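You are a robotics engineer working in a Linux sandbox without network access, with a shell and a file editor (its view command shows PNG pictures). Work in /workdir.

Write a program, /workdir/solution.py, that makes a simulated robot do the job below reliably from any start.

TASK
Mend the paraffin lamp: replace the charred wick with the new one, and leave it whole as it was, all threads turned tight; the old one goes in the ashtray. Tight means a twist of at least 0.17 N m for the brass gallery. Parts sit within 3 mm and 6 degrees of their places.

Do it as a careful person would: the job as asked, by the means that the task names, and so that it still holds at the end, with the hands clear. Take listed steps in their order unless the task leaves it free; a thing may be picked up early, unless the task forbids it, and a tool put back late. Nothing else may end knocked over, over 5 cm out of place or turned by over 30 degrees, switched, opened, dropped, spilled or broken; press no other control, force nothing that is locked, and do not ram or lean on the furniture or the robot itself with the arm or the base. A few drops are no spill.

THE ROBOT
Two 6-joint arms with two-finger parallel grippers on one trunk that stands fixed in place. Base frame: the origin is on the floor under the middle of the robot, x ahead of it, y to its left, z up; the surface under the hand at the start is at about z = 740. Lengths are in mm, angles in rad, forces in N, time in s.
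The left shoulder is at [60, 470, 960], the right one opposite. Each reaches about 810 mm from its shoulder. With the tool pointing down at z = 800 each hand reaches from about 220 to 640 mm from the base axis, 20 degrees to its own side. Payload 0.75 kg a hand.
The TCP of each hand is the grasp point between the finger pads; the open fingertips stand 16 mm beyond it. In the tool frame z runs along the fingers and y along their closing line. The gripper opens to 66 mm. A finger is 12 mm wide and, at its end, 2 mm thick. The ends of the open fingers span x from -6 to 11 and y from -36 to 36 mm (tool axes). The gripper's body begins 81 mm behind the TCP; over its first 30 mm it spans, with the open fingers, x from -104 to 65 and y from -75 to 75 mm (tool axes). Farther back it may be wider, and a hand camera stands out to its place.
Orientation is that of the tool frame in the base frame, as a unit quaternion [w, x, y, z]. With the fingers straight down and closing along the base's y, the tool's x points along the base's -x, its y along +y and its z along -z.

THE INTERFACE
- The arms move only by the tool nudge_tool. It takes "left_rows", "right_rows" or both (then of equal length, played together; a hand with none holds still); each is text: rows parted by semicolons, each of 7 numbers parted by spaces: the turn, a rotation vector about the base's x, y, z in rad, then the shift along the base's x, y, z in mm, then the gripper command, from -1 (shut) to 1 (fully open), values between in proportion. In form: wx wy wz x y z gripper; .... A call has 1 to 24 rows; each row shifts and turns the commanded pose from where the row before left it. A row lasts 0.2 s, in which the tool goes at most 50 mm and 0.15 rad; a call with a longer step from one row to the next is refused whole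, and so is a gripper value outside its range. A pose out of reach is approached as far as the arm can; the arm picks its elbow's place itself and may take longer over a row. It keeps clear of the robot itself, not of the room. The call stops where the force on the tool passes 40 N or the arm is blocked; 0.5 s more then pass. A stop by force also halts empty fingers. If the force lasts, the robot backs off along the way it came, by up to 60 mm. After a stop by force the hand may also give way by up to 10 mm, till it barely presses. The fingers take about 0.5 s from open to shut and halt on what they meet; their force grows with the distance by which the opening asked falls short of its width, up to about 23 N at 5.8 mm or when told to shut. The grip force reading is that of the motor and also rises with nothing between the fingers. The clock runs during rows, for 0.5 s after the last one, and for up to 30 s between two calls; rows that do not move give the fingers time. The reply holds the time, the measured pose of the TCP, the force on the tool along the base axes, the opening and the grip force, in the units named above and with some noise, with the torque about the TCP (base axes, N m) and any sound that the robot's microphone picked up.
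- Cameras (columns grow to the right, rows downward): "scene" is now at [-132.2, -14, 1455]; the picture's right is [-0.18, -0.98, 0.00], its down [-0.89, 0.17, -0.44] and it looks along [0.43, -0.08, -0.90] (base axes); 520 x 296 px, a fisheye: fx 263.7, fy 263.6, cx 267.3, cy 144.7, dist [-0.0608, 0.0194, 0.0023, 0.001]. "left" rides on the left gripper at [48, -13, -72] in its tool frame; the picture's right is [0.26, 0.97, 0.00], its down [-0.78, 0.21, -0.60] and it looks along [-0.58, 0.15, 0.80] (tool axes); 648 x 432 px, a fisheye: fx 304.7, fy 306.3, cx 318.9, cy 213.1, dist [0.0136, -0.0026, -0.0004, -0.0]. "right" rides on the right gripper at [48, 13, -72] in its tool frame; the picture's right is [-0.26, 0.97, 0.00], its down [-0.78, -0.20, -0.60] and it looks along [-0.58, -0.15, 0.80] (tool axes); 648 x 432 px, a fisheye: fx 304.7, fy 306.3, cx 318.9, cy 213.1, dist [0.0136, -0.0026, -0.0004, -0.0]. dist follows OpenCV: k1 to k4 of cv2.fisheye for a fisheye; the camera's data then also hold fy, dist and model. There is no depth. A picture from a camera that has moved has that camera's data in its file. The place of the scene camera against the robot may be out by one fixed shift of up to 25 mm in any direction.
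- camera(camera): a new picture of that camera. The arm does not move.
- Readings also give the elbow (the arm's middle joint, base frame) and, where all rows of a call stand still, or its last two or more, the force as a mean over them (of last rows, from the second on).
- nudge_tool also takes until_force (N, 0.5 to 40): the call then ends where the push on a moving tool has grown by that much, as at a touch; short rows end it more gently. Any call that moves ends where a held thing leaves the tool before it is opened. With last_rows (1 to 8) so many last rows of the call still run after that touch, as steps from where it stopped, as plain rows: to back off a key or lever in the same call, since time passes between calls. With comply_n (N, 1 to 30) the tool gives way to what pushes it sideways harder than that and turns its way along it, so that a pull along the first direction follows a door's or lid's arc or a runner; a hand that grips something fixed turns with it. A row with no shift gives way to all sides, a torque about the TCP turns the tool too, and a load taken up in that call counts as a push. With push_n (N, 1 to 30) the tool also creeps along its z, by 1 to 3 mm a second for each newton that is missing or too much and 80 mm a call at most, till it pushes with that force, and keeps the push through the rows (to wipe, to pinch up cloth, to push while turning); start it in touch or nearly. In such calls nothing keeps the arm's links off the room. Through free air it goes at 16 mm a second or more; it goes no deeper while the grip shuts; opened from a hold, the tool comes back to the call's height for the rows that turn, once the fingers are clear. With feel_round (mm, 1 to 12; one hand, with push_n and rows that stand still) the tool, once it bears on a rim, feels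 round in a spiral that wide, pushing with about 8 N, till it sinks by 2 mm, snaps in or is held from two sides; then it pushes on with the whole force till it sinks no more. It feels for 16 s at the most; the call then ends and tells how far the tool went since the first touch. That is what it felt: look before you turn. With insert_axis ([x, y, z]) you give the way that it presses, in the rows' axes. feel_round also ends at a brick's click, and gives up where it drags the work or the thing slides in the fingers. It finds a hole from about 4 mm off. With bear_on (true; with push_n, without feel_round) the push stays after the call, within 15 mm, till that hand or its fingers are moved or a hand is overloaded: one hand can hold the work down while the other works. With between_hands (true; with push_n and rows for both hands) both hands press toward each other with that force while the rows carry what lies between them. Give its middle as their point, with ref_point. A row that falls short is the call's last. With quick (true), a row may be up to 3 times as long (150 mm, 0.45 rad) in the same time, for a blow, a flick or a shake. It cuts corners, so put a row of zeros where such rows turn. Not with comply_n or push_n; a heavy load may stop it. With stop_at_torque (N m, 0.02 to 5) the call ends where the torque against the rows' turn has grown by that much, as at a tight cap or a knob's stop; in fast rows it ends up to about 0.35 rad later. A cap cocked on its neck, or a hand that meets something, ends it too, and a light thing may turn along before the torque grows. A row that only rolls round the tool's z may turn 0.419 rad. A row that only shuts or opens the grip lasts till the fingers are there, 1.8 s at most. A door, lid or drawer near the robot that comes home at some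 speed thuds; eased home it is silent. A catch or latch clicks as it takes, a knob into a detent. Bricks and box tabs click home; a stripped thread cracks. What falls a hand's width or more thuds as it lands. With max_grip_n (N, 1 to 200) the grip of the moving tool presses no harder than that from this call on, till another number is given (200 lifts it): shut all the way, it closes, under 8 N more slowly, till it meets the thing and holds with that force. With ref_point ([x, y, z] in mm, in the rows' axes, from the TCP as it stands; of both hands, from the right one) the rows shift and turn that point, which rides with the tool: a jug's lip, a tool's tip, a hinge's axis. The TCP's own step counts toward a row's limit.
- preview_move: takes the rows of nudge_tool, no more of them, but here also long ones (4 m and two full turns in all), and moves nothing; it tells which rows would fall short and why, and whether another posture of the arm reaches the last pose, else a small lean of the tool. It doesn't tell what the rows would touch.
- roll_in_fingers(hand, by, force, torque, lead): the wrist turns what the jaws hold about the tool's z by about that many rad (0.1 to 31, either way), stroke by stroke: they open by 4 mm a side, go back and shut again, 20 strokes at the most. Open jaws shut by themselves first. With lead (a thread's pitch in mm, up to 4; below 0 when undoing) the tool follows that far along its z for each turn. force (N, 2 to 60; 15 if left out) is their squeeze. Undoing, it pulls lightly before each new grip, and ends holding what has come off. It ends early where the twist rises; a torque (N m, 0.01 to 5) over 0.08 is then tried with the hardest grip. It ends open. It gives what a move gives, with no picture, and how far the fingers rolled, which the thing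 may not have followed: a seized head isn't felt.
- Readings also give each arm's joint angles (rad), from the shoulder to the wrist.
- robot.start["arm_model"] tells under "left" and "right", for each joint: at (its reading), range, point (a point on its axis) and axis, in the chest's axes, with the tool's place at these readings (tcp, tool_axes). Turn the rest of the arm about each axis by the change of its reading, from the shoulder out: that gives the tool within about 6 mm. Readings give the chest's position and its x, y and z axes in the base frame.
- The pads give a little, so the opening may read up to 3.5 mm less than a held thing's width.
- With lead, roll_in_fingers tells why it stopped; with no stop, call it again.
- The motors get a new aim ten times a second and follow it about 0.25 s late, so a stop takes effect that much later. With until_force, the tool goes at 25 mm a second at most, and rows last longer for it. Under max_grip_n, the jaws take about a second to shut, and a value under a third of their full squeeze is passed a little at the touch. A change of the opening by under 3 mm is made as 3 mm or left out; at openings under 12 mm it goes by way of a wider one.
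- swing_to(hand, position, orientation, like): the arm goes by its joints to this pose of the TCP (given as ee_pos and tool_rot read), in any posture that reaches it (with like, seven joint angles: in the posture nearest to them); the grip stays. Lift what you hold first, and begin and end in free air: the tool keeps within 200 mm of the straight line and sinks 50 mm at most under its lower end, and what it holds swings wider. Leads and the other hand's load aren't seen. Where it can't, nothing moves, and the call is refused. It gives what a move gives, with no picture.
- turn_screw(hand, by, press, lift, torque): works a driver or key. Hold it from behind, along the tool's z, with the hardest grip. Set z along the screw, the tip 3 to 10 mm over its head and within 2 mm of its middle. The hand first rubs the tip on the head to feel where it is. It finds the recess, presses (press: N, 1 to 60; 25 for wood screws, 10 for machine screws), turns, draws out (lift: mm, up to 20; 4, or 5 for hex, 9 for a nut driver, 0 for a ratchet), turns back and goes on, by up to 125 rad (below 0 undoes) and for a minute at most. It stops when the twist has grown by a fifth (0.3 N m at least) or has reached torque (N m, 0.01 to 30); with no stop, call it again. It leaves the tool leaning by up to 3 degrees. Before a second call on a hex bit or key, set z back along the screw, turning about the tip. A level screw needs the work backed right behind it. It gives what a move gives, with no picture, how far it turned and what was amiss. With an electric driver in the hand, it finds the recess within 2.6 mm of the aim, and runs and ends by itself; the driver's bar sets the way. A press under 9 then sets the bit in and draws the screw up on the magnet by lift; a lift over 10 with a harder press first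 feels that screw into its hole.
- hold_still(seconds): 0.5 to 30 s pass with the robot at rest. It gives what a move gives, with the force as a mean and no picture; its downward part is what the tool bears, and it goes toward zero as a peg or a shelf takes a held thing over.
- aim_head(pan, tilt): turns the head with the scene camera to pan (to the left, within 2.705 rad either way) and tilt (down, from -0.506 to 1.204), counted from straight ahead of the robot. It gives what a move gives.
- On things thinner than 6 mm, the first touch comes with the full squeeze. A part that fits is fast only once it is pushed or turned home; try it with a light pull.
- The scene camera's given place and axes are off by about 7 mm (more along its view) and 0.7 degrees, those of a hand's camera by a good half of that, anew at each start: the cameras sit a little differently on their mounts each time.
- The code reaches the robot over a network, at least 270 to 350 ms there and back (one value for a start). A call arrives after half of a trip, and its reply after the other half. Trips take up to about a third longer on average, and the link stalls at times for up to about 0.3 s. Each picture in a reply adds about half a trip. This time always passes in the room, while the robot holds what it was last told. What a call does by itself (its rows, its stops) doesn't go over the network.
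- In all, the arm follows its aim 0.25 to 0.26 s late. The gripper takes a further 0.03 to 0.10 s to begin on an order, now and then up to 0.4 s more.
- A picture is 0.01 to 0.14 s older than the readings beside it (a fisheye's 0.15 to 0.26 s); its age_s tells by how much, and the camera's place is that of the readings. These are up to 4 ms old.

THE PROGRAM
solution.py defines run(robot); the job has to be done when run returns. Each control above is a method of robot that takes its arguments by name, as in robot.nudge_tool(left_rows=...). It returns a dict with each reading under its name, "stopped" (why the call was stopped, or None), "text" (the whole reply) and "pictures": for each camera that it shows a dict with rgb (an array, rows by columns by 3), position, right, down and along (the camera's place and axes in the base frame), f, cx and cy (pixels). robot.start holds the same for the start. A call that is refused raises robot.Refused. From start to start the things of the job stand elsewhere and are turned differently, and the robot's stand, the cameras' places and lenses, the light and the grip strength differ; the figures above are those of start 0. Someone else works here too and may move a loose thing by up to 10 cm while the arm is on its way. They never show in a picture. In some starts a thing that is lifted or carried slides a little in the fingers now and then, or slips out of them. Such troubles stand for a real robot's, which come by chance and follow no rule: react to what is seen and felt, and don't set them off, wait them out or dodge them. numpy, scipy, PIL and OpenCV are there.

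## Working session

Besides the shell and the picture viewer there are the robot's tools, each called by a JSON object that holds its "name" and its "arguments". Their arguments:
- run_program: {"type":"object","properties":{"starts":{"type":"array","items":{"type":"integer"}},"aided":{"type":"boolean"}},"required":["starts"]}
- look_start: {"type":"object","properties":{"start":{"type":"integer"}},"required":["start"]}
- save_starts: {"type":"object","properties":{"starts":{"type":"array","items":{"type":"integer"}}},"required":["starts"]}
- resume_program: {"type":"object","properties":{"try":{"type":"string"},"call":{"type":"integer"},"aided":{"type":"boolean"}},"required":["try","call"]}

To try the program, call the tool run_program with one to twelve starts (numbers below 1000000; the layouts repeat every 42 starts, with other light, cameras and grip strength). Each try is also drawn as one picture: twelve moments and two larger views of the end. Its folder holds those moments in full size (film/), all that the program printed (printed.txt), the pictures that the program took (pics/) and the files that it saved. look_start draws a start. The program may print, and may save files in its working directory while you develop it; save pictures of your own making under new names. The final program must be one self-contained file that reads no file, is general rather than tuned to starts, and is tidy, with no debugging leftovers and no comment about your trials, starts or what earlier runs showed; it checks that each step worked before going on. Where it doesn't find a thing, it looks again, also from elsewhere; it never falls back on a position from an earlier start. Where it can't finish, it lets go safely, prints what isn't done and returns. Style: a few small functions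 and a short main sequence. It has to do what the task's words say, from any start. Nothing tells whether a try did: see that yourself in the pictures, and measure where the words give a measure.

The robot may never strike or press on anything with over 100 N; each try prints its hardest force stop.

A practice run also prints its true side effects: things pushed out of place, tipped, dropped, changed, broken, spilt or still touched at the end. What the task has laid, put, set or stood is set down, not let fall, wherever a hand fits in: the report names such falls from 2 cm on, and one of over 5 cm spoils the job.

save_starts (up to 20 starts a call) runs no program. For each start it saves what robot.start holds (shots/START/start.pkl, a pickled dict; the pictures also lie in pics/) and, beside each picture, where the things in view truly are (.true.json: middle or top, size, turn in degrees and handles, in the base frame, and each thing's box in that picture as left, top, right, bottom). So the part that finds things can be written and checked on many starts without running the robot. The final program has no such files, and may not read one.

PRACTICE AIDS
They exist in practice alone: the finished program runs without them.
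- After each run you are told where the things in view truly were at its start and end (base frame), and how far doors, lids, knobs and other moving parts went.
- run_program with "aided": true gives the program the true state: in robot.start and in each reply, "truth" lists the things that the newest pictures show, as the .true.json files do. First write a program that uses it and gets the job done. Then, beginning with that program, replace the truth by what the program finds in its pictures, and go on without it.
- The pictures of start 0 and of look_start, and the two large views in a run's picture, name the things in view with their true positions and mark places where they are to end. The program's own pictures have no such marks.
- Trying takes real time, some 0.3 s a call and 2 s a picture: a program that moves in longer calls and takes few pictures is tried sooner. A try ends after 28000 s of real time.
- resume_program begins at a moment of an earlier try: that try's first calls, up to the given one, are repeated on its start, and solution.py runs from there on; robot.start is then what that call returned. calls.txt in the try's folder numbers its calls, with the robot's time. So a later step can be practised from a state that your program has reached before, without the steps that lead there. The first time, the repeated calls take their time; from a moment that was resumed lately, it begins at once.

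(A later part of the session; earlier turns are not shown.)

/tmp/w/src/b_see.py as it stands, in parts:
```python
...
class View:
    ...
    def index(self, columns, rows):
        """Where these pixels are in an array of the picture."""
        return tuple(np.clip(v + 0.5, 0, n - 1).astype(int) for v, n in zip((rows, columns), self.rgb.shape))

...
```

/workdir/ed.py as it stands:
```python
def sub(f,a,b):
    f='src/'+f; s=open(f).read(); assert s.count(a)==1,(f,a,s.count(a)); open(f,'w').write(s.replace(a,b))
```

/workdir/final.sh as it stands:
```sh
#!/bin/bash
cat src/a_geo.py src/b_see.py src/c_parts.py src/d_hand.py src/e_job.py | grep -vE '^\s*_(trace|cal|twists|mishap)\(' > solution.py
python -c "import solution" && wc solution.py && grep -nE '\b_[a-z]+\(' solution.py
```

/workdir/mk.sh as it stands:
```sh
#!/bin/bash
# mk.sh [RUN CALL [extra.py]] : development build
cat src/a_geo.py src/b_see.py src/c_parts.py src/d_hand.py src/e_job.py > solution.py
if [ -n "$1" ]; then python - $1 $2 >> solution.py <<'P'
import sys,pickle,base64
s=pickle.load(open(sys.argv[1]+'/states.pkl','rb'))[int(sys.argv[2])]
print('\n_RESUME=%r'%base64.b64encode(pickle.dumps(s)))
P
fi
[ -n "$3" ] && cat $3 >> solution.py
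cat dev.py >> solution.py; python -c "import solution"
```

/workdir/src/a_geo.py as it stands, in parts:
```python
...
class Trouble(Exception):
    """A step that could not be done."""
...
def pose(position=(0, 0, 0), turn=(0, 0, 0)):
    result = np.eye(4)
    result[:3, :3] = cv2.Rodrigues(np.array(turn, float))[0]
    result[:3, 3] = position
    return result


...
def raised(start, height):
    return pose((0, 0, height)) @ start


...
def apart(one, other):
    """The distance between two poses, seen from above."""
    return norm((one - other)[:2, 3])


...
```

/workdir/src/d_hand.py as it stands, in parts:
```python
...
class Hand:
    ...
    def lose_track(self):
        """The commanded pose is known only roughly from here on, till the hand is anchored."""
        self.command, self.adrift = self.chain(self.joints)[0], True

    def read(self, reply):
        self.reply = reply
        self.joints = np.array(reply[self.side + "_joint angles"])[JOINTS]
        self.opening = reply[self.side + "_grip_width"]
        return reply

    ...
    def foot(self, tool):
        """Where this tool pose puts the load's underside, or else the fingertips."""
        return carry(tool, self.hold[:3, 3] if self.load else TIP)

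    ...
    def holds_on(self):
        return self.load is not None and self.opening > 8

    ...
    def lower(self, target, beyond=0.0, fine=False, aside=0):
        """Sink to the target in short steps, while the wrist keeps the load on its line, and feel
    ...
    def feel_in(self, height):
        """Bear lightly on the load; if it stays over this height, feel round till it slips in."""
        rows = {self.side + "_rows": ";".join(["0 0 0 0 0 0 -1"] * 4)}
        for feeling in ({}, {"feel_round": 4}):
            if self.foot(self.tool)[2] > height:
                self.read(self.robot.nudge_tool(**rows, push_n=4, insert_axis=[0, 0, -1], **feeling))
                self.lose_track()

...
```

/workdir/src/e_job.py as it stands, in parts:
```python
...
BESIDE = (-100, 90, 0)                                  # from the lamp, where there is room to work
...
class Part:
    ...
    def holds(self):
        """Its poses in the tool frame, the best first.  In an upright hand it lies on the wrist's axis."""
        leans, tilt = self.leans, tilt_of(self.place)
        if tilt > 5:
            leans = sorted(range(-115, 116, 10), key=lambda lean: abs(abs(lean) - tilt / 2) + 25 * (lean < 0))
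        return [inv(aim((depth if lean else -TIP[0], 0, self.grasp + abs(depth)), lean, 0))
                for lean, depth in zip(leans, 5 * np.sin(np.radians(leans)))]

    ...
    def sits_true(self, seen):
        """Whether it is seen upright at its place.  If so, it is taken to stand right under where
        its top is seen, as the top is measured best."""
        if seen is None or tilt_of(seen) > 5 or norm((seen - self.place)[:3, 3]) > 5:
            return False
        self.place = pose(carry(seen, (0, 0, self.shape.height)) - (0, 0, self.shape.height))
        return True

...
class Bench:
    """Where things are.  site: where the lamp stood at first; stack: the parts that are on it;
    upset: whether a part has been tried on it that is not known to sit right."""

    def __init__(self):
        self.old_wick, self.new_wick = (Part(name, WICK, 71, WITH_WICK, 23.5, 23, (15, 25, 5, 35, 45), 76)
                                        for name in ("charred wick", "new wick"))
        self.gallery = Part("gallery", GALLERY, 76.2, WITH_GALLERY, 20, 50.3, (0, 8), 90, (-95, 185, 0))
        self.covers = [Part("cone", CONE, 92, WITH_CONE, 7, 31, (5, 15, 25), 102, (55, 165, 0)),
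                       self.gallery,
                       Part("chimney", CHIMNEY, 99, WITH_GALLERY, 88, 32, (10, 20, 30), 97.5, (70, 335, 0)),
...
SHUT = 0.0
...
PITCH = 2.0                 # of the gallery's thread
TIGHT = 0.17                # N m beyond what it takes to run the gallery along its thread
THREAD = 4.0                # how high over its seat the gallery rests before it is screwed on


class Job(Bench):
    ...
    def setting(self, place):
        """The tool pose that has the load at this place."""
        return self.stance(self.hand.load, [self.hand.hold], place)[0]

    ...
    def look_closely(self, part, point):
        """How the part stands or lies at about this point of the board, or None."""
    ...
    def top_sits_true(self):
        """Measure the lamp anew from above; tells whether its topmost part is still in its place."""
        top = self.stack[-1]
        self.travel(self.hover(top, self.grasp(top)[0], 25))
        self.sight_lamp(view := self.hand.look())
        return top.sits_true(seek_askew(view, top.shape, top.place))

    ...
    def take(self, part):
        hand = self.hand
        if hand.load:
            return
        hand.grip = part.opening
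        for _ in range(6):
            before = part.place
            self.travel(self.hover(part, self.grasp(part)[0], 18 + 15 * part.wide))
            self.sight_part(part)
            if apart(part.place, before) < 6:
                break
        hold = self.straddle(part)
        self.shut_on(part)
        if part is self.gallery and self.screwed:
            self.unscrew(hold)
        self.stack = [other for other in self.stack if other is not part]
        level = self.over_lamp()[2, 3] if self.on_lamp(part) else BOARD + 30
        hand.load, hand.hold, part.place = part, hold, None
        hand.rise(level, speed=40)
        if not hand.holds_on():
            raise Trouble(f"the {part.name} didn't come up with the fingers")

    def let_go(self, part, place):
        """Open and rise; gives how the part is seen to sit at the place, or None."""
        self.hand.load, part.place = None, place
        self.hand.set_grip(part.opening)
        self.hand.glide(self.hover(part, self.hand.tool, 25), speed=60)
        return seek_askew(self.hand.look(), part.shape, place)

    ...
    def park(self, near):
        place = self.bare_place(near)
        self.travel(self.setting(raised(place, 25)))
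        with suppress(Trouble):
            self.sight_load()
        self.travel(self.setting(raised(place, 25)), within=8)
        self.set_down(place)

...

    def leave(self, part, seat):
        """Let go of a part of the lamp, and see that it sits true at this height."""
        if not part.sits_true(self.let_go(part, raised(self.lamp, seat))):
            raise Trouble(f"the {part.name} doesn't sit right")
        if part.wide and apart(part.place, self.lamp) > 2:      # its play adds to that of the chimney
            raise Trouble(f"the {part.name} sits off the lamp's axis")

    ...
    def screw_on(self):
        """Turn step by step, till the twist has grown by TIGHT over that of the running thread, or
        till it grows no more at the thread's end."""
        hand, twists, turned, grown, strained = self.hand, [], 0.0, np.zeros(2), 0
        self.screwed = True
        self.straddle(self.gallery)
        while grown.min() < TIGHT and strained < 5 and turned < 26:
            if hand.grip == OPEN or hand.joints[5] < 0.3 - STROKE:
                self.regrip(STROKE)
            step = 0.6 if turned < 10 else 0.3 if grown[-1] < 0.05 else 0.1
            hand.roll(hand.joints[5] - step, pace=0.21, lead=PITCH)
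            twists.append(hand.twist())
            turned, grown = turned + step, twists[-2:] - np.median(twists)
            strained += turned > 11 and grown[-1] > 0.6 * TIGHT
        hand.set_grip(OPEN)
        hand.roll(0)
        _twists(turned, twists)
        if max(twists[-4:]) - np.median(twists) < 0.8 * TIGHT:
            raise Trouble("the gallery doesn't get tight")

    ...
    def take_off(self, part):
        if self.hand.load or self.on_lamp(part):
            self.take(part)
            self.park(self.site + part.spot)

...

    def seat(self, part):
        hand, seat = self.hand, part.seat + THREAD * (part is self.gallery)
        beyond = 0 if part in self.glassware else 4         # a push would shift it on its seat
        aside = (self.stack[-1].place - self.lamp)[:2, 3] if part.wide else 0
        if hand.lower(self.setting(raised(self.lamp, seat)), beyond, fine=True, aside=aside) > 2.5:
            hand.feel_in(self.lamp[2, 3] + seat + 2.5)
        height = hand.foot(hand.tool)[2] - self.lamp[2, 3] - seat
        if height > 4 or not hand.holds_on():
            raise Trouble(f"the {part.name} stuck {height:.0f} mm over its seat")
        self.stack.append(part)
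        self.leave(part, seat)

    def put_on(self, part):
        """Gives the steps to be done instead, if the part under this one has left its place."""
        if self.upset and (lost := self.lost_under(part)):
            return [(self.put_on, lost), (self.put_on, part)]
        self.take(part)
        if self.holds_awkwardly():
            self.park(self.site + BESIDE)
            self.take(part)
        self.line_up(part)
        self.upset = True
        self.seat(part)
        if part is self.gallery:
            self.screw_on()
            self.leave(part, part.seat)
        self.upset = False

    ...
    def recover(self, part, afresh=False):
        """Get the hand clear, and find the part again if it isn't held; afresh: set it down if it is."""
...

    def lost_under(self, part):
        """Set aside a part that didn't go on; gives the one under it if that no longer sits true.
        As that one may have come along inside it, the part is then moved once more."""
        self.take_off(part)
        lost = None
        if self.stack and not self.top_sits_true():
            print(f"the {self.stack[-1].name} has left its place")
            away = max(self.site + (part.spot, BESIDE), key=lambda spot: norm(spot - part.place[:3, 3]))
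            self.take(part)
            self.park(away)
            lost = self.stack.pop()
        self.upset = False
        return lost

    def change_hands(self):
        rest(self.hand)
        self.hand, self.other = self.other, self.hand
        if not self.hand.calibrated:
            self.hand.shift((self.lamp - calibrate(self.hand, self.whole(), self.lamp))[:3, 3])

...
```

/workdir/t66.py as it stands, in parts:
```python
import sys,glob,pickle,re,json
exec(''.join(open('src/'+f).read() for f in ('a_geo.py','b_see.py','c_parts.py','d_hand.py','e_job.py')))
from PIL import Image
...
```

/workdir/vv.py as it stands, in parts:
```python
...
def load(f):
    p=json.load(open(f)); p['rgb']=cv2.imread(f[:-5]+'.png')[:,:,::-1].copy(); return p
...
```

```bash
cd /workdir && python - <<'E'
from ed import sub
sub('e_job.py','''TIGHT = 0.17                # N m beyond what it takes to run the gallery along its thread
''','''TIGHT = 0.17                # N m beyond what it takes to run the gallery along its thread
SURPLUS = 0.06              # and this much more, as the reading is noisy
''')
sub('e_job.py','''THREAD = 4.0                # how high over its seat the gallery rests before it is screwed on
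''','''THREAD = 4.0                # how high over its seat the gallery rests before it is screwed on
LEAD = (1.1, 0, 0)          # the shade is aimed this far beyond the lamp's axis, as it settles back
''')
sub('e_job.py','''while grown.min() < TIGHT and strained''','''while grown.mean() < TIGHT + SURPLUS and strained''')
sub('e_job.py','''    def leave(self, part, seat):
        """Let go of a part of the lamp, and see that it sits true at this height."""
        if not part.sits_true(self.let_go(part, raised(self.lamp, seat))):
            raise Trouble(f"the {part.name} doesn't sit right")
        if part.wide and apart(part.place, self.lamp) > 2:      # its play adds to that of the chimney
''','''    def leave(self, part, goal):
        """Let go of a part of the lamp, and see that it sits true."""
        if not part.sits_true(self.let_go(part, goal)):
            raise Trouble(f"the {part.name} doesn't sit right")
        if part.wide and apart(part.place, goal) > 2:       # its play adds to that of the chimney
''')
old=open('src/e_job.py').read()
a=old.index("    def seat(self, part):"); b=old.index("    def put_on(self, part):")
sub('e_job.py',old[a:b],'''    def seat(self, part):
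        """Lower the part onto its seat; a wide one follows the lamp's top till that has entered it."""
        hand, goal, aside = self.hand, raised(self.lamp, part.seat + THREAD * (part is self.gallery)), 0
        if part.wide:
            goal = pose(LEAD) @ goal
            aside = (self.stack[-1].place - goal)[:2, 3]
        beyond = 0 if part in self.glassware else 4         # a push would shift it on its seat
        if hand.lower(self.setting(goal), beyond, fine=True, aside=aside) > 2.5:
            hand.feel_in(goal[2, 3] + 2.5)
        height = hand.foot(hand.tool)[2] - goal[2, 3]
        if height > 4 or not hand.holds_on():
            raise Trouble(f"the {part.name} stuck {height:.0f} mm over its seat")
        self.stack.append(part)
        self.leave(part, goal)

''')
sub('e_job.py','''            self.leave(part, part.seat)
''','''            self.leave(part, raised(self.lamp, part.seat))
''')
E
python - <<'E'
import pickle
S=pickle.load(open('/workdir/runs/043_start130/states.pkl','rb'))
print([(n,s['step'],s['held']) for n,s in S.items()])
E
cat > x_lost.py <<'E'

def _instead(j):
    g=j.gallery; h=j.hand
    h.hold=g.holds()[0]; h.load=g; h.grip=SHUT; g.place=None; h.lose_track(); j.upset=True; j.screwed=False
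    j.recover(g)
E
sed -n 296,303p runs/042_start130/calls.txt
```

```text
[(0, 1, None), (14, 2, None), (16, 2, None), (27, 2, 5), (42, 3, None), (46, 3, None), (57, 3, 4), (71, 4, None), (73, 4, None), (101, 4, 3), (115, 5, None), (118, 5, None), (128, 5, 2), (142, 6, None), (148, 6, None), (181, 7, None), (184, 7, None), (217, 8, None), (220, 8, None), (248, 9, None), (251, 9, None), (286, 9, None), (338, 10, None), (341, 10, None), (366, 11, None), (369, 11, None), (379, 11, 5), (385, 11, None), (387, 11, None)]
296 485.9 s nudge_tool
297 486.9 s nudge_tool
298 488.0 s nudge_tool
299 489.6 s nudge_tool
300 506.6 s nudge_tool
301 509.3 s nudge_tool
302 513.0 s nudge_tool
303 514.9 s nudge_tool
```

```bash
cd /workdir && ./mk.sh runs/043_start130 248 x_lost.py && echo ok
```

```text
ok
```

{"name": "resume_program", "arguments": {"try": "042_start130", "call": 300, "aided": true}}

```text
start 130: the program ran to its end; ended at 945 s after 274 calls; force stops 0; side effects: none; picture: runs/044_start130/film.png
truly, at the start (base frame, mm): glass chimney middle [470.0, 80.0, 903.0], turned -90.0 degrees; opal shade middle [470.0, 80.0, 915.0], turned -90.0 degrees; brass gallery middle [470.0, 80.0, 843.0], turned -90.0 degrees; dish top [386.0, -157.0, 753.0], turned -5.0 degrees; ashtray middle [386.0, -157.0, 758.0], turned -5.0 degrees; lamp font middle [470.0, 80.0, 795.0], turned -90.0 degrees; lamp board middle [450.0, 80.0, 756.0], turned -90.0 degrees
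truly, at the end (base frame, mm): glass chimney middle [470.0, 79.0, 903.0], turned -90.0 degrees; opal shade middle [469.0, 80.0, 915.0], turned -87.0 degrees; brass gallery middle [470.0, 80.0, 843.0], turned 45.0 degrees; charred wick middle [376.0, -137.0, 773.0], turned -108.0 degrees; dish top [386.0, -157.0, 753.0], turned -5.0 degrees; ashtray middle [386.0, -157.0, 758.0], turned -5.0 degrees
the cone has left its place
the fingers missed the cone
real time 463 cpu 28 sim 944
```

```bash
cd /workdir && grep -vE " lower \[|truth (brass|glass|opal)" runs/044_start130/trace.txt | cut -c1-150 | head -150
```

```text
      [249] truth lamp font [470.0, 80.0, 795.0] yaw -90.0 tilt 0 foot 749.0
      [249] truth ashtray [386.0, -157.0, 758.0] yaw -5.0 tilt 0 foot 749.0
   [250] recover foot [462.9  82.8 882.7] z [  6.5  -6.7 -56.5] j6 -0.035 w 49.1 F [9.6, -9.7, -0.5] T [0.2, 0.05, 0.0]
== [250] t=510 step 9 attempt gallery
   [252] travel foot [371.9 261.3 771.3] z [  0.1  -0.1 -57.3] j6 -0.035 w 49.1 F [1.8, -1.3, -1.6] T [0.07, 0.01, -0.02]
      [253] truth burner cone [374.0, 262.0, 786.0] yaw -79.0 tilt 6 foot 770.0
   [253] fit GALLERY at [368.5 263.2 765.8] d=[-3.4  1.9 -5.5] tilt 1.4 sup 0.64/0.00 n 650 (0.3s)
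   [253] sight_load foot [368.5 263.2 765.8] z [  0.1  -0.1 -57.3] j6 -0.035 w 49.1 F [1.8, -1.3, -1.6] T [0.07, 0.01, -0.02]
      hold [ 3.9 -0.3 41. ] [ -1.4   0.4 -57.3] change [-3.9 -0.3 -5.5] 1.5
   [253] travel foot [368.5 263.2 765.8] z [  0.1  -0.1 -57.3] j6 -0.035 w 49.1 F [1.8, -1.3, -1.6] T [0.07, 0.01, -0.02]
      [254] truth burner cone [376.0, 261.0, 779.0] yaw -79.0 tilt 5 foot 763.0
      [255] truth burner cone [376.0, 261.0, 773.0] yaw -79.0 tilt 5 foot 757.0
      [256] truth burner cone [375.0, 261.0, 770.0] yaw -79.0 tilt 5 foot 754.0
      [257] truth burner cone [375.0, 261.0, 769.0] yaw -79.0 tilt 4 foot 754.0
   [260] lower -> 1.9 foot [369.5 262.5 749.6] z [  0.4  -0.3 -57.3] j6 -0.035 w 49.1 F [-5.9, 2.9, 1.2] T [0.0, -0.05, -0.02]
      [261] truth burner cone [376.0, 262.0, 762.0] yaw -79.0 tilt 0 foot 749.0
      [263] truth wick [469.0, 81.0, 840.0] yaw -135.0 tilt 0 foot 820.0
   [263] fit GALLERY at [370.5 261.6 749.3] d=[ 1.  -1.  -0.4] tilt 0.2 sup 0.58/0.45 n 519 (0.2s)
   [263] fit GALLERY at [370.5 261.6 749.3] d=[ 1.  -0.9 -0.4] tilt 0.2 sup 0.57/0.37 n 519 (0.3s)
   [263] park foot [372.  261.2 808.1] z [  0.4  -0.3 -57.3] j6 -0.035 w 65.9 F [1.7, -1.9, -2.0] T [0.01, -0.04, -0.02]
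   [265] travel foot [465.9  76.6 889.3] z [  3.6  -3.5 -57.1] j6 -0.037 w 65.9 F [7.4, -7.7, -0.1] T [-0.11, -0.06, 0.0]
      [266] truth charred wick [376.0, -137.0, 773.0] yaw -108.0 tilt 0 foot 753.0
   [266] fit WITH_CONE at [464.2  79.8 747.4] d=[-0.  0. -1.] tilt 0.1 sup 0.53/0.00 n 545 (0.4s)
   [266] fit CONE at [464.3  85.5 831.7] d=[ 0.   5.7 -7.7] tilt 0.6 sup 0.26/0.26 n 284 (0.1s)
   [266] fit CONE at [458.4  77.7 832.4] d=[-5.9 -2.  -7.1] tilt 11.8 sup 0.34/0.31 n 273 (0.2s)
the cone has left its place
   [268] travel foot [371.4 261.5 804.8] z [  6.7  -4.4 -56.7] j6 -0.037 w 65.9 F [0.6, -0.3, -1.3] T [-0.09, -0.08, -0.07]
   [269] fit GALLERY at [370.2 261.8 748.8] d=[-0.3  0.2 -0.5] tilt 0.3 sup 0.65/0.46 n 542 (0.2s)
   [272] travel foot [369.8 262.7 801.7] z [  6.2  -4.2 -56.8] j6 -0.033 w 65.9 F [-3.8, 1.9, -0.5] T [-0.02, -0.13, 0.01]
   [281] lower -> -1.3 foot [369.4 262.3 768.6] z [  6.3  -4.5 -56.8] j6 -0.033 w 65.9 F [-2.5, 0.9, 0.8] T [0.09, 0.09, 0.07]
   [281] straddle foot [369.4 262.3 768.6] z [  6.3  -4.5 -56.8] j6 -0.033 w 65.9 F [-2.5, 0.9, 0.8] T [0.09, 0.09, 0.07]
      [282] truth burner cone [376.0, 261.0, 762.0] yaw -79.0 tilt 0 foot 749.0
   [282] shut_on foot [371.3 262.9 768.7] z [  6.8  -4.5 -56.7] j6 -0.035 w 49.8 F [-3.0, 2.4, 0.8] T [-0.09, -0.11, -0.09]
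   [284] travel foot [361.9 169.8 770.3] z [  5.4  -5.6 -56.8] j6 -0.040 w 49.8 F [-3.1, 2.0, -1.2] T [-0.02, -0.12, 0.06]
   [285] fit GALLERY at [363.3 168.6 772. ] d=[ 1.5 -1.2  1.7] tilt 0.4 sup 0.67/0.00 n 673 (0.3s)
   [285] sight_load foot [363.3 168.6 772. ] z [  5.4  -5.6 -56.8] j6 -0.040 w 49.8 F [-3.1, 2.0, -1.2] T [-0.02, -0.12, 0.06]
      hold [ 4.5  0.2 34.5] [ -7.6  -0.5 -56.8] change [1.9 0.2 1.7] 0.6
   [285] travel foot [363.3 168.6 772. ] z [  5.4  -5.6 -56.8] j6 -0.040 w 49.8 F [-3.1, 2.0, -1.2] T [-0.02, -0.12, 0.06]
   [293] lower -> 0.8 foot [364.4 168.2 748.6] z [  5.7  -5.7 -56.7] j6 -0.038 w 49.8 F [-4.0, 3.2, 3.3] T [-0.01, 0.2, 0.03]
   [296] fit GALLERY at [364.1 167.9 748.4] d=[-0.3 -0.3 -0.2] tilt 0.3 sup 0.67/0.00 n 531 (0.3s)
   [296] fit GALLERY at [364.1 167.9 748.4] d=[-0.3 -0.3 -0.2] tilt 0.4 sup 0.67/0.00 n 531 (0.4s)
   [296] park foot [364.6 167.8 807.4] z [  5.6  -5.6 -56.8] j6 -0.044 w 65.7 F [0.8, -1.7, -2.1] T [-0.15, -0.06, 0.02]
   [296] put_on foot [364.6 167.8 807.4] z [  5.6  -5.6 -56.8] j6 -0.044 w 65.7 F [0.8, -1.7, -2.1] T [-0.15, -0.06, 0.02]
== [296] t=581 step 10 attempt cone
   [297] travel foot [467.4  79.1 880.5] z [  3.6  -3.4 -57.1] j6 -0.033 w 65.7 F [-2.0, 2.2, 0.0] T [0.11, -0.01, 0.0]
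   [298] fit CONE at [453.4  87.2 858.7] d=[-10.8   7.5  19.3] tilt 0.3 sup 0.37/0.35 n 364 (0.7s)
   [298] fit CONE at [454.7  87.1 854. ] d=[-9.5  7.4 14.5] tilt 5.5 sup 0.45/0.42 n 363 (3.2s)
   [300] travel foot [454.8  84.4 902.9] z [  9.5  -3.7 -56.4] j6 0.009 w 65.7 F [7.3, -7.6, 0.9] T [0.09, 0.15, 0.02]
   [301] fit CONE at [450.7  85.5 849.7] d=[-13.5   5.7  10.3] tilt 0.7 sup 0.36/0.35 n 285 (0.6s)
   [301] fit CONE at [450.1  85.9 855. ] d=[-14.2   6.1  15.6] tilt 10.0 sup 0.44/0.39 n 304 (2.6s)
   [302] travel foot [447.3  86.8 903.5] z [  3.  -14.1 -55.5] j6 -0.335 w 65.7 F [0.9, -1.7, -1.2] T [0.01, 0.17, 0.04]
   [310] lower -> 0.1 foot [450.5  86.3 862.8] z [  4.2 -14.8 -55.2] j6 -0.360 w 65.7 F [0.2, -1.9, 0.6] T [0.07, 0.04, 0.05]
   [310] straddle foot [450.5  86.3 862.8] z [  4.2 -14.8 -55.2] j6 -0.360 w 65.7 F [0.2, -1.9, 0.6] T [0.07, 0.04, 0.05]
the fingers missed the cone
   [313] MISHAP t=615
   [316] travel foot [439.  104.3 933.1] z [  0.5  -0.2 -57.3] j6 -0.044 w 65.7 F [-7.6, 7.4, -2.5] T [-0.13, -0.02, -0.1]
   [317] fit CONE at [450.5  87.6 858. ] d=[-13.7   7.8  18.6] tilt 0.5 sup 0.36/0.33 n 241 (0.5s)
   [317] fit CONE at [450.6  86.8 857.1] d=[-13.6   7.1  17.6] tilt 8.8 sup 0.38/0.36 n 236 (2.2s)
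   [318] travel foot [401.7 133.7 914. ] z [ -0.4   0.7 -57.3] j6 -0.033 w 65.7 F [8.3, -9.2, -1.0] T [0.14, 0.06, 0.0]
   [319] fit CONE at [275.5  72.  740.2] d=[-172.9  -23.4   -7.2] tilt 0.0 sup 0.24/0.13 n 59 (0.4s)
   [319] fit CONE at [299.1 -81.8 768.8] d=[-162.5 -177.3    2.1] tilt 103.8 sup 0.71/0.70 n 70 (2.8s)
   [320] travel foot [299.7 -53.  843.6] z [  0.1  -0.6 -57.3] j6 -0.040 w 65.7 F [-7.2, 14.5, -0.9] T [-0.12, -0.03, 0.04]
   [321] fit CONE at [ 308.7 -105.1  748.6] d=[ -3.6 -23.4   1.9] tilt 0.1 sup 0.14/0.10 n 197 (0.2s)
   [321] fit CONE at [331.7 -93.7 768.4] d=[  6.2 -12.   -0. ] tilt 103.6 sup 0.17/0.16 n 142 (0.6s)
   [322] travel foot [396.8 222.9 924.6] z [  0.5  -0.2 -57.3] j6 -0.030 w 65.7 F [5.0, -4.4, 0.4] T [0.05, -0.06, 0.04]
   [323] fit CONE at [370.9 260.2 748.7] d=[-77.9  80.8   1.4] tilt 0.4 sup 0.68/0.38 n 169 (0.4s)
   [323] recover foot [396.8 222.9 924.6] z [  0.5  -0.2 -57.3] j6 -0.030 w 65.7 F [5.0, -4.4, 0.4] T [0.05, -0.06, 0.04]
      [324] truth cruet board [525.0, 80.0, 464.0] yaw -90.0 tilt 0 foot 442.0
   [325] travel foot [371.9 259.1 793.6] z [  4.1  -2.8 -57.1] j6 -0.042 w 65.7 F [-0.7, 0.6, 0.2] T [0.01, -0.15, -0.15]
   [326] fit CONE at [370.8 261.9 748.5] d=[-0.2  1.7 -0.2] tilt 0.4 sup 0.66/0.00 n 296 (0.2s)
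   [326] travel foot [371.9 259.1 793.6] z [  4.1  -2.8 -57.1] j6 -0.042 w 65.7 F [-0.7, 0.6, 0.2] T [0.01, -0.15, -0.15]
   [333] lower -> 0.5 foot [370.7 262.1 756.4] z [  4.2  -2.5 -57.1] j6 -0.035 w 65.7 F [-3.0, 1.2, 0.8] T [0.08, 0.01, 0.04]
   [333] straddle foot [370.7 262.1 756.4] z [  4.2  -2.5 -57.1] j6 -0.035 w 65.7 F [-3.0, 1.2, 0.8] T [0.08, 0.01, 0.04]
      [334] truth burner cone [375.0, 260.0, 763.0] yaw -79.0 tilt 0 foot 749.0
   [334] shut_on foot [370.4 261.6 756.4] z [  4.1  -2.6 -57.1] j6 -0.035 w 30.7 F [-3.3, 2.0, 0.3] T [0.04, -0.04, 0.04]
      [335] truth burner cone [379.0, 259.0, 792.0] yaw -79.0 tilt 0 foot 778.0
      [336] truth burner cone [468.0, 79.0, 881.0] yaw -89.0 tilt 1 foot 867.0
      [337] truth burner cone [471.0, 80.0, 878.0] yaw -89.0 tilt 0 foot 865.0
      [338] truth burner cone [472.0, 78.0, 887.0] yaw -89.0 tilt 1 foot 873.0
   [338] travel foot [465.5  78.2 872.3] z [  3.6  -3.7 -57.1] j6 -0.035 w 30.7 F [11.1, -11.2, -0.4] T [0.16, 0.05, 0.02]
   [339] fit CONE at [466.6  77.3 872.9] d=[ 1.1 -0.8  0.5] tilt 1.7 sup 0.61/0.00 n 306 (0.2s)
   [339] sight_load foot [466.6  77.3 872.9] z [  3.6  -3.7 -57.1] j6 -0.035 w 30.7 F [11.1, -11.2, -0.4] T [0.16, 0.05, 0.02]
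      hold [ 2.7  0.2 22.5] [ -3.5  -0.5 -57.2] change [1.4 0.2 0.5] 1.5
   [339] fit WITH_WICK at [464.4  79.  748.6] d=[ 0.1 -0.7  1.1] tilt 0.1 sup 0.62/0.29 n 397 (0.4s)
      [340] truth burner cone [469.0, 80.0, 883.0] yaw -89.0 tilt 0 foot 870.0
      [341] truth burner cone [470.0, 80.0, 880.0] yaw -89.0 tilt 0 foot 866.0
      [342] truth burner cone [470.0, 80.0, 876.0] yaw -89.0 tilt 0 foot 862.0
      [343] truth burner cone [470.0, 80.0, 872.0] yaw -89.0 tilt 1 foot 858.0
      [344] truth burner cone [469.0, 80.0, 872.0] yaw -89.0 tilt 1 foot 858.0
      [345] truth burner cone [469.0, 78.0, 872.0] yaw -89.0 tilt 1 foot 858.0
      [346] truth burner cone [469.0, 78.0, 871.0] yaw -89.0 tilt 1 foot 857.0
      [347] truth burner cone [469.0, 78.0, 866.0] yaw -89.0 tilt 1 foot 852.0
      [348] truth wick [469.0, 81.0, 841.0] yaw -135.0 tilt 1 foot 820.0
      [348] truth burner cone [469.0, 78.0, 864.0] yaw -89.0 tilt 1 foot 850.0
   [350] lower -> 9.0 foot [464.8  78.3 849.5] z [  3.6  -4.3 -57. ] j6 -0.035 w 30.7 F [-2.7, 2.0, 2.9] T [0.1, 0.13, 0.05]
      [351] truth wick [470.0, 80.0, 841.0] yaw -135.0 tilt 1 foot 820.0
      [351] truth burner cone [470.0, 78.0, 864.0] yaw -89.0 tilt 1 foot 850.0
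      [352] truth wick [471.0, 79.0, 840.0] yaw -133.0 tilt 0 foot 820.0
      [352] truth burner cone [471.0, 78.0, 855.0] yaw -91.0 tilt 0 foot 841.0
   [352] !! nudge_tool stopped=stopped in row 4 (left hand): it sank and bears again, or is held from two sides; the commanded pose is now the measure
   [352] feel_in foot [467.1  76.9 839.3] z [  5.5  -5.5 -56.8] j6 -0.035 w 30.9 F [1.1, -1.6, 0.6] T [0.2, 0.09, 0.0]
      [353] truth burner cone [471.0, 78.0, 854.0] yaw -91.0 tilt 0 foot 841.0
   [355] fit CONE at [465.7  77.3 839.2] d=[ 1.3 -1.7 -1.4] tilt 0.7 sup 0.59/0.36 n 286 (0.2s)
   [355] fit CONE at [470.8  73.4 833.3] d=[ 6.4 -5.6 -7.2] tilt 7.0 sup 0.51/0.46 n 281 (0.2s)
   [355] put_on foot [466.5  78.4 888.3] z [  5.2  -5.  -56.8] j6 -0.035 w 65.7 F [-1.5, 1.2, -2.5] T [-0.04, -0.01, 0.04]
== [355] t=697 step 11 attempt gallery
   [357] travel foot [365.5 168.1 802.3] z [  5.8  -5.8 -56.7] j6 -0.035 w 65.7 F [1.3, -3.1, -0.4] T [0.07, 0.0, 0.08]
   [358] fit GALLERY at [364.4 168.5 748.5] d=[0.2 0.7 0.1] tilt 0.3 sup 0.70/0.00 n 552 (0.2s)
   [362] travel foot [365.5 166.5 803.1] z [  5.6  -5.7 -56.7] j6 -0.042 w 65.7 F [3.8, -3.8, -1.4] T [0.16, 0.08, 0.06]
   [371] lower -> -0.7 foot [362.  168.7 768.2] z [  5.3  -5.4 -56.8] j6 -0.040 w 65.7 F [-4.2, 3.5, 0.6] T [-0.1, -0.08, 0.05]
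   [371] straddle foot [362.  168.7 768.2] z [  5.3  -5.4 -56.8] j6 -0.040 w 65.7 F [-4.2, 3.5, 0.6] T [-0.1, -0.08, 0.05]
   [372] shut_on foot [362.4 168.2 768.5] z [  5.4  -5.5 -56.8] j6 -0.035 w 49.8 F [-0.1, 0.3, -0.1] T [0.11, 0.08, 0.01]
   [376] travel foot [463.7  78.8 879.2] z [  5.7  -5.5 -56.7] j6 -0.038 w 49.8 F [-0.6, 2.2, -3.0] T [-0.06, -0.09, -0.06]
   [377] fit GALLERY at [465.8  77.  880.7] d=[ 2.2 -1.8  1.5] tilt 0.6 sup 0.62/0.00 n 663 (0.3s)
   [377] sight_load foot [465.8  77.  880.7] z [  5.7  -5.5 -56.7] j6 -0.038 w 49.8 F [-0.6, 2.2, -3.0] T [-0.06, -0.09, -0.06]
      hold [ 3.5  0.2 34.8] [ -7.6  -0.5 -56.8] change [2.9 0.2 1.5] 0.6
   [377] fit WITH_CONE at [464.9  79.5 748.4] d=[ 0.5  0.5 -0.2] tilt 0.4 sup 0.55/0.00 n 360 (0.4s)
      [389] truth burner cone [470.0, 79.0, 854.0] yaw -92.0 tilt 0 foot 841.0
   [395] lower -> -0.4 foot [465.7  80.  828.2] z [  6.2  -5.7 -56.7] j6 -0.037 w 49.8 F [-7.9, 7.1, -0.1] T [-0.21, -0.09, 0.1]
   [398] fit GALLERY at [465.1  79.5 828.4] d=[ 0.2  0.  -0.3] tilt 0.5 sup 0.55/0.00 n 544 (0.3s)
   [398] fit GALLERY at [465.1  79.5 828.4] d=[ 0.2  0.  -0.3] tilt 0.6 sup 0.55/0.00 n 544 (0.4s)
   [400] travel foot [461.9  81.6 879. ] z [ -0.4   0.2 -57.3] j6 -0.040 w 65.7 F [-5.6, 6.1, -1.1] T [-0.04, -0.12, 0.0]
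   [408] lower -> -0.1 foot [463.1  81.7 851.8] z [  0.1  -0.  -57.3] j6 -0.040 w 65.7 F [-12.3, 12.7, -1.0] T [-0.12, -0.05, -0.01]
   [408] straddle foot [463.1  81.7 851.8] z [  0.1  -0.  -57.3] j6 -0.040 w 65.7 F [-12.3, 12.7, -1.0] T [-0.12, -0.05, -0.01]
   [411] shut_on foot [466.  76. 848.] z [  0.4  -0.  -57.3] j6 2.498 w 50.2 F [-1.7, 2.3, 0.0] T [-0.18, 0.0, -0.03]
   [422] shut_on foot [465.6  76.4 844.8] z [  0.3   0.  -57.3] j6 2.492 w 49.8 F [-3.6, 3.0, 0.8] T [-0.3, -0.1, -0.09]
   [433] shut_on foot [465.8  78.3 842.3] z [  0.1   0.4 -57.3] j6 2.496 w 50.4 F [-1.8, 2.9, -0.2] T [0.08, -0.11, -0.02]
   twists turned 12.7 0.14 0.13 0.16 0.20 0.14 0.14 0.14 0.17 0.15 0.18 0.18 0.16 0.20 0.19 0.15 0.18 0.16 0.14 0.14 0.12 0.16 0.20 0.18 0.27 0.33 0.4
   [447] screw_on foot [463.3  81.9 841.1] z [  0.2   0.  -57.3] j6 -0.012 w 65.9 F [6.8, -5.1, 1.1] T [0.04, 0.08, -0.14]
   [450] fit GALLERY at [464.7  78.6 824.7] d=[-0.2 -0.8  0. ] tilt 0.5 sup 0.54/0.00 n 528 (0.3s)
   [450] fit GALLERY at [464.7  78.6 824.6] d=[-0.2 -0.9 -0. ] tilt 0.5 sup 0.53/0.00 n 528 (0.5s)
   [450] put_on foot [463.   80.6 879.6] z [ -0.2   0.4 -57.3] j6 -0.005 w 65.9 F [14.8, -15.3, 0.8] T [0.13, 0.09, -0.02]
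== [450] t=833 step 12 attempt chimney
   [452] travel foot [537.1 414.5 880.8] z [ 10.2  -1.2 -56.4] j6 -0.040 w 65.9 F [3.2, -1.3, 0.5] T [0.07, 0.12, 0.04]
   [453] fit CHIMNEY at [538.2 412.2 749.5] d=[ 2.7  0.1 -0.9] tilt 0.7 sup 0.71/0.00 n 362 (0.3s)
   [453] travel foot [537.1 414.5 880.8] z [ 10.2  -1.2 -56.4] j6 -0.040 w 65.9 F [3.2, -1.3, 0.5] T [0.07, 0.12, 0.04]
   [460] lower -> 0.7 foot [537.9 413.7 838.4] z [ 11.   -1.4 -56.2] j6 -0.033 w 65.9 F [-5.8, 1.1, -0.6] T [0.01, -0.13, -0.1]
   [460] straddle foot [537.9 413.7 838.4] z [ 11.   -1.4 -56.2] j6 -0.033 w 65.9 F [-5.8, 1.1, -0.6] T [0.01, -0.13, -0.1]
   [461] shut_on foot [539.6 413.  839.2] z [ 11.4  -1.6 -56.1] j6 -0.033 w 31.9 F [-0.4, 1.5, -0.8] T [-0.03, 0.15, -0.03]
   [465] travel foot [466.3  76.6 879.6] z [  7.2  -7.3 -56.4] j6 -0.038 w 31.9 F [10.0, -9.4, 2.6] T [0.05, 0.0, 0.03]
   [466] fit CHIMNEY at [464.8  78.8 880.2] d=[-1.5  2.3  0.6] tilt 0.7 sup 0.62/0.00 n 449 (0.4s)
   [466] sight_load foot [464.8  78.8 880.2] z [  7.2  -7.3 -56.4] j6 -0.038 w 31.9 F [10.0, -9.4, 2.6] T [0.05, 0.0, 0.03]
      hold [ 21.8   0.6 101.8] [-11.   -0.4 -56.2] change [-2.7  0.6  0.6] 1.1
   [466] fit WITH_GALLERY at [464.4  78.6 749.4] d=[-0.5 -0.8  1. ] tilt 0.0 sup 0.55/0.51 n 301 (0.3s)
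   [477] lower -> -0.5 foot [464.6  77.7 847.4] z [  7.1  -7.7 -56.3] j6 -0.038 w 31.9 F [7.2, -7.2, 2.7] T [0.04, 0.15, 0.01]
   [480] fit CHIMNEY at [464.6  77.1 846.7] d=[ 0.3 -1.6 -1.7] tilt 0.1 sup 0.70/0.00 n 340 (0.3s)
   [480] fit CHIMNEY at [464.6  77.1 846.8] d=[ 0.2 -1.6 -1.6] tilt 0.1 sup 0.70/0.00 n 340 (0.4s)
   [480] put_on foot [468.4  75.5 988.3] z [  7.6  -7.9 -56.2] j6 -0.038 w 65.9 F [-3.5, 2.5, -0.4] T [0.15, 0.07, 0.01]
== [480] t=878 step 13 attempt shade
   [482] travel foot [380.3 401.7 844. ] z [ 14.8  -3.1 -55.3] j6 -0.037 w 65.9 F [0.3, 0.3, 0.2] T [0.05, 0.17, -0.05]
```

```bash
cd /workdir && python - <<'E'
from ed import sub
old=open('src/e_job.py').read()
a=old.index("    def lost_under(self, part):"); b=old.index("    def change_hands(self):")
sub('e_job.py',old[a:b],'''    def lost_under(self, part):
        """Set aside a part that didn't go on; gives the one under it if that no longer sits true.
        As that one may have come along inside it, move the part once more and look where it stood."""
        self.take_off(part)
        if self.top_sits_true():
            return None
        lost, stood = self.stack[-1], part.place[:3, 3]
        print(f"the {lost.name} has left its place")
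        self.take(part)
        self.park(max(self.site + (part.spot, BESIDE), key=lambda spot: norm(spot - stood)))
        if (place := self.look_closely(lost, stood)) is not None:
            lost.place = place
        return self.stack.pop()

''')
sub('e_job.py','''        if self.upset and (lost := self.lost_under(part)):
            return [(self.put_on, lost), (self.put_on, part)]
''','''        if self.upset and self.stack and (lost := self.lost_under(part)):
            return [(self.put_on, lost), (self.put_on, part)]
        self.upset = False
''')
sub('e_job.py','''        self.upset = True
        self.seat(part)
''','''        self.seat(part)
''')
sub('e_job.py','''            self.leave(part, raised(self.lamp, part.seat))
        self.upset = False
''','''            self.leave(part, raised(self.lamp, part.seat))
''')
sub('e_job.py','''        hand = self.hand
        if hand.load and not hand.holds_on():
''','''        hand, self.upset = self.hand, True
        if hand.load and not hand.holds_on():
''')
sub('e_job.py','''    upset: whether a part has been tried on it that is not known to sit right."""''','''    upset: whether something has gone wrong since those were seen to sit right."""''')
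E
sed -n '/def line_up/,$p' src/e_job.py; ./mk.sh runs/043_start130 248 x_lost.py && echo ok
```

```text
    def line_up(self, part):
        """Bring the part over the lamp, and measure both; a wide one hides the lamp from there."""
        if part.wide:
            self.peek()
        self.travel(self.setting(self.over_lamp()), within=4)
        for _ in range(4):
            view = self.sight_load()
            if not part.wide:
                self.sight_lamp(view)
            if self.hand.miss(self.setting(self.over_lamp())) < 5:
                break
            self.travel(self.setting(self.over_lamp()), within=4)

    def seat(self, part):
        """Lower the part onto its seat; a wide one follows the lamp's top till that has entered it."""
        hand, goal, aside = self.hand, raised(self.lamp, part.seat + THREAD * (part is self.gallery)), 0
        if part.wide:
            goal = pose(LEAD) @ goal
            aside = (self.stack[-1].place - goal)[:2, 3]
        beyond = 0 if part in self.glassware else 4         # a push would shift it on its seat
        if hand.lower(self.setting(goal), beyond, fine=True, aside=aside) > 2.5:
            hand.feel_in(goal[2, 3] + 2.5)
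        height = hand.foot(hand.tool)[2] - goal[2, 3]
        if height > 4 or not hand.holds_on():
            raise Trouble(f"the {part.name} stuck {height:.0f} mm over its seat")
        self.stack.append(part)
        self.leave(part, goal)

    def put_on(self, part):
        """Gives the steps to be done instead, if the part under this one has left its place."""
        if self.upset and self.stack and (lost := self.lost_under(part)):
            return [(self.put_on, lost), (self.put_on, part)]
        self.upset = False
        self.take(part)
        if self.holds_awkwardly():
            self.park(self.site + BESIDE)
            self.take(part)
        self.line_up(part)
        self.seat(part)
        if part is self.gallery:
            self.screw_on()
            self.leave(part, raised(self.lamp, part.seat))

    # ------------------------------------------------------------ when a step fails

    def recover(self, part, afresh=False):
        """Get the hand clear, and find the part again if it isn't held; afresh: set it down if it is."""
        hand, self.upset = self.hand, True
        if hand.load and not hand.holds_on():
            hand.load, part.place = None, hand.tool @ hand.hold
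        if not hand.load:
            hand.set_grip(max(hand.grip, part.opening))
        hand.rise(self.level())
        if hand.load and afresh:
            part.place = self.unload(self.site + BESIDE)
            hand.rise(self.level())
        if not hand.load and not (part is self.gallery and self.screwed):
            _mishap(self)
            self.stack = [other for other in self.stack if other is not part]
            self.find_again(part)

    def lost_under(self, part):
        """Set aside a part that didn't go on; gives the one under it if that no longer sits true.
        As that one may have come along inside it, move the part once more and look where it stood."""
        self.take_off(part)
        if self.top_sits_true():
            return None
        lost, stood = self.stack[-1], part.place[:3, 3]
        print(f"the {lost.name} has left its place")
        self.take(part)
        self.park(max(self.site + (part.spot, BESIDE), key=lambda spot: norm(spot - stood)))
        if (place := self.look_closely(lost, stood)) is not None:
            lost.place = place
        return self.stack.pop()

    def change_hands(self):
        rest(self.hand)
        self.hand, self.other = self.other, self.hand
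        if not self.hand.calibrated:
            self.hand.shift((self.lamp - calibrate(self.hand, self.whole(), self.lamp))[:3, 3])

    def bring_out(self, part, heap):
        """Pinch a part that lies awkwardly as best one can, and lay it where there is more room."""
        hand = self.hand
        hand.grip = heap.opening
        hand.hold, hand.load = self.straddle(heap), heap
        hand.set_grip(SHUT)
        if hand.holds_on():
            part.place = self.unload(self.site + BESIDE)
        self.recover(part)

    def reach_otherwise(self, part):
        """Move the part to where it can be taken anew; failing that, go on with the other hand."""
        if self.hand.load:
            self.park(MIDDLE)
            if any(self.grasps_for_goal(part)):
                return
        elif tilt_of(part.place) > 60 and (heap := part.heap()).opening <= OPEN:
            with suppress(OutOfReach):
                return self.bring_out(part, heap)
        self.change_hands()

    def attempt(self, step, part):
        """Do the step; after trouble, put things right and try again, but not after two grave ones."""
        troubles = []
        while len(troubles) < 10 and sum(isinstance(trouble, Grave) for trouble in troubles) < 2:
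            try:
                if troubles and isinstance(troubles[-1], OutOfReach):
                    self.reach_otherwise(part)
                elif troubles:
                    self.recover(part, afresh=len(troubles) % 2 == 0)
                elif self.hand.side == "right":
                    self.change_hands()
                return step(part)
            except Trouble as trouble:
                print(trouble)
                troubles.append(trouble)
        raise troubles[-1]

    def withdraw(self):
        """Set down what is still held, and take the hand away."""
        hand = self.hand
        with suppress(Trouble, self.robot.Refused):
            if hand.holds_on():
                self.unload(np.r_[hand.foot(hand.tool)[:2], BOARD])
            hand.load = None
            hand.set_grip(OPEN)
            rest(hand)


def run(robot):
    job = Job(robot)
    steps = [*((job.take_off, part) for part in reversed(job.covers)), (job.throw_away, job.old_wick),
             *((job.put_on, part) for part in (job.new_wick, *job.covers))]
    try:
        job.get_ready()
        for _ in range(2 * len(steps)):
            if steps:
                steps[:1] = job.attempt(*steps[0]) or []
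    except (Trouble, robot.Refused) as trouble:
        print(f"Stopped, as {trouble}.")
    for step, part in steps:
        print(f"Not done: {step.__name__.replace('_', ' ')} the {part.name}")
    job.withdraw()
ok
```

{"name": "resume_program", "arguments": {"try": "042_start130", "call": 300, "aided": true}}

```text
start 130: the program ran to its end; ended at 882 s after 243 calls; force stops 0; side effects: none; picture: runs/045_start130/film.png
truly, at the start (base frame, mm): glass chimney middle [470.0, 80.0, 903.0], turned -90.0 degrees; opal shade middle [470.0, 80.0, 915.0], turned -90.0 degrees; brass gallery middle [470.0, 80.0, 843.0], turned -90.0 degrees; dish top [386.0, -157.0, 753.0], turned -5.0 degrees; ashtray middle [386.0, -157.0, 758.0], turned -5.0 degrees; lamp font middle [470.0, 80.0, 795.0], turned -90.0 degrees; lamp board middle [450.0, 80.0, 756.0], turned -90.0 degrees
truly, at the end (base frame, mm): glass chimney middle [469.0, 80.0, 903.0], turned -89.0 degrees; opal shade middle [468.0, 79.0, 915.0], turned -94.0 degrees; brass gallery middle [469.0, 80.0, 843.0], turned 33.0 degrees; charred wick middle [376.0, -136.0, 773.0], turned -108.0 degrees; dish top [386.0, -157.0, 753.0], turned -5.0 degrees; ashtray middle [386.0, -157.0, 758.0], turned -5.0 degrees
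the cone has left its place
real time 455 cpu 14 sim 882
```

```bash
cd /workdir && ./final.sh; awk 'length>120' solution.py | wc -l; python -m pyflakes solution.py 2>&1 | head; cp solution.py old/final_046.py
```

```text
 1464  8718 72554 solution.py
0
python3.13: No module named pyflakes
```

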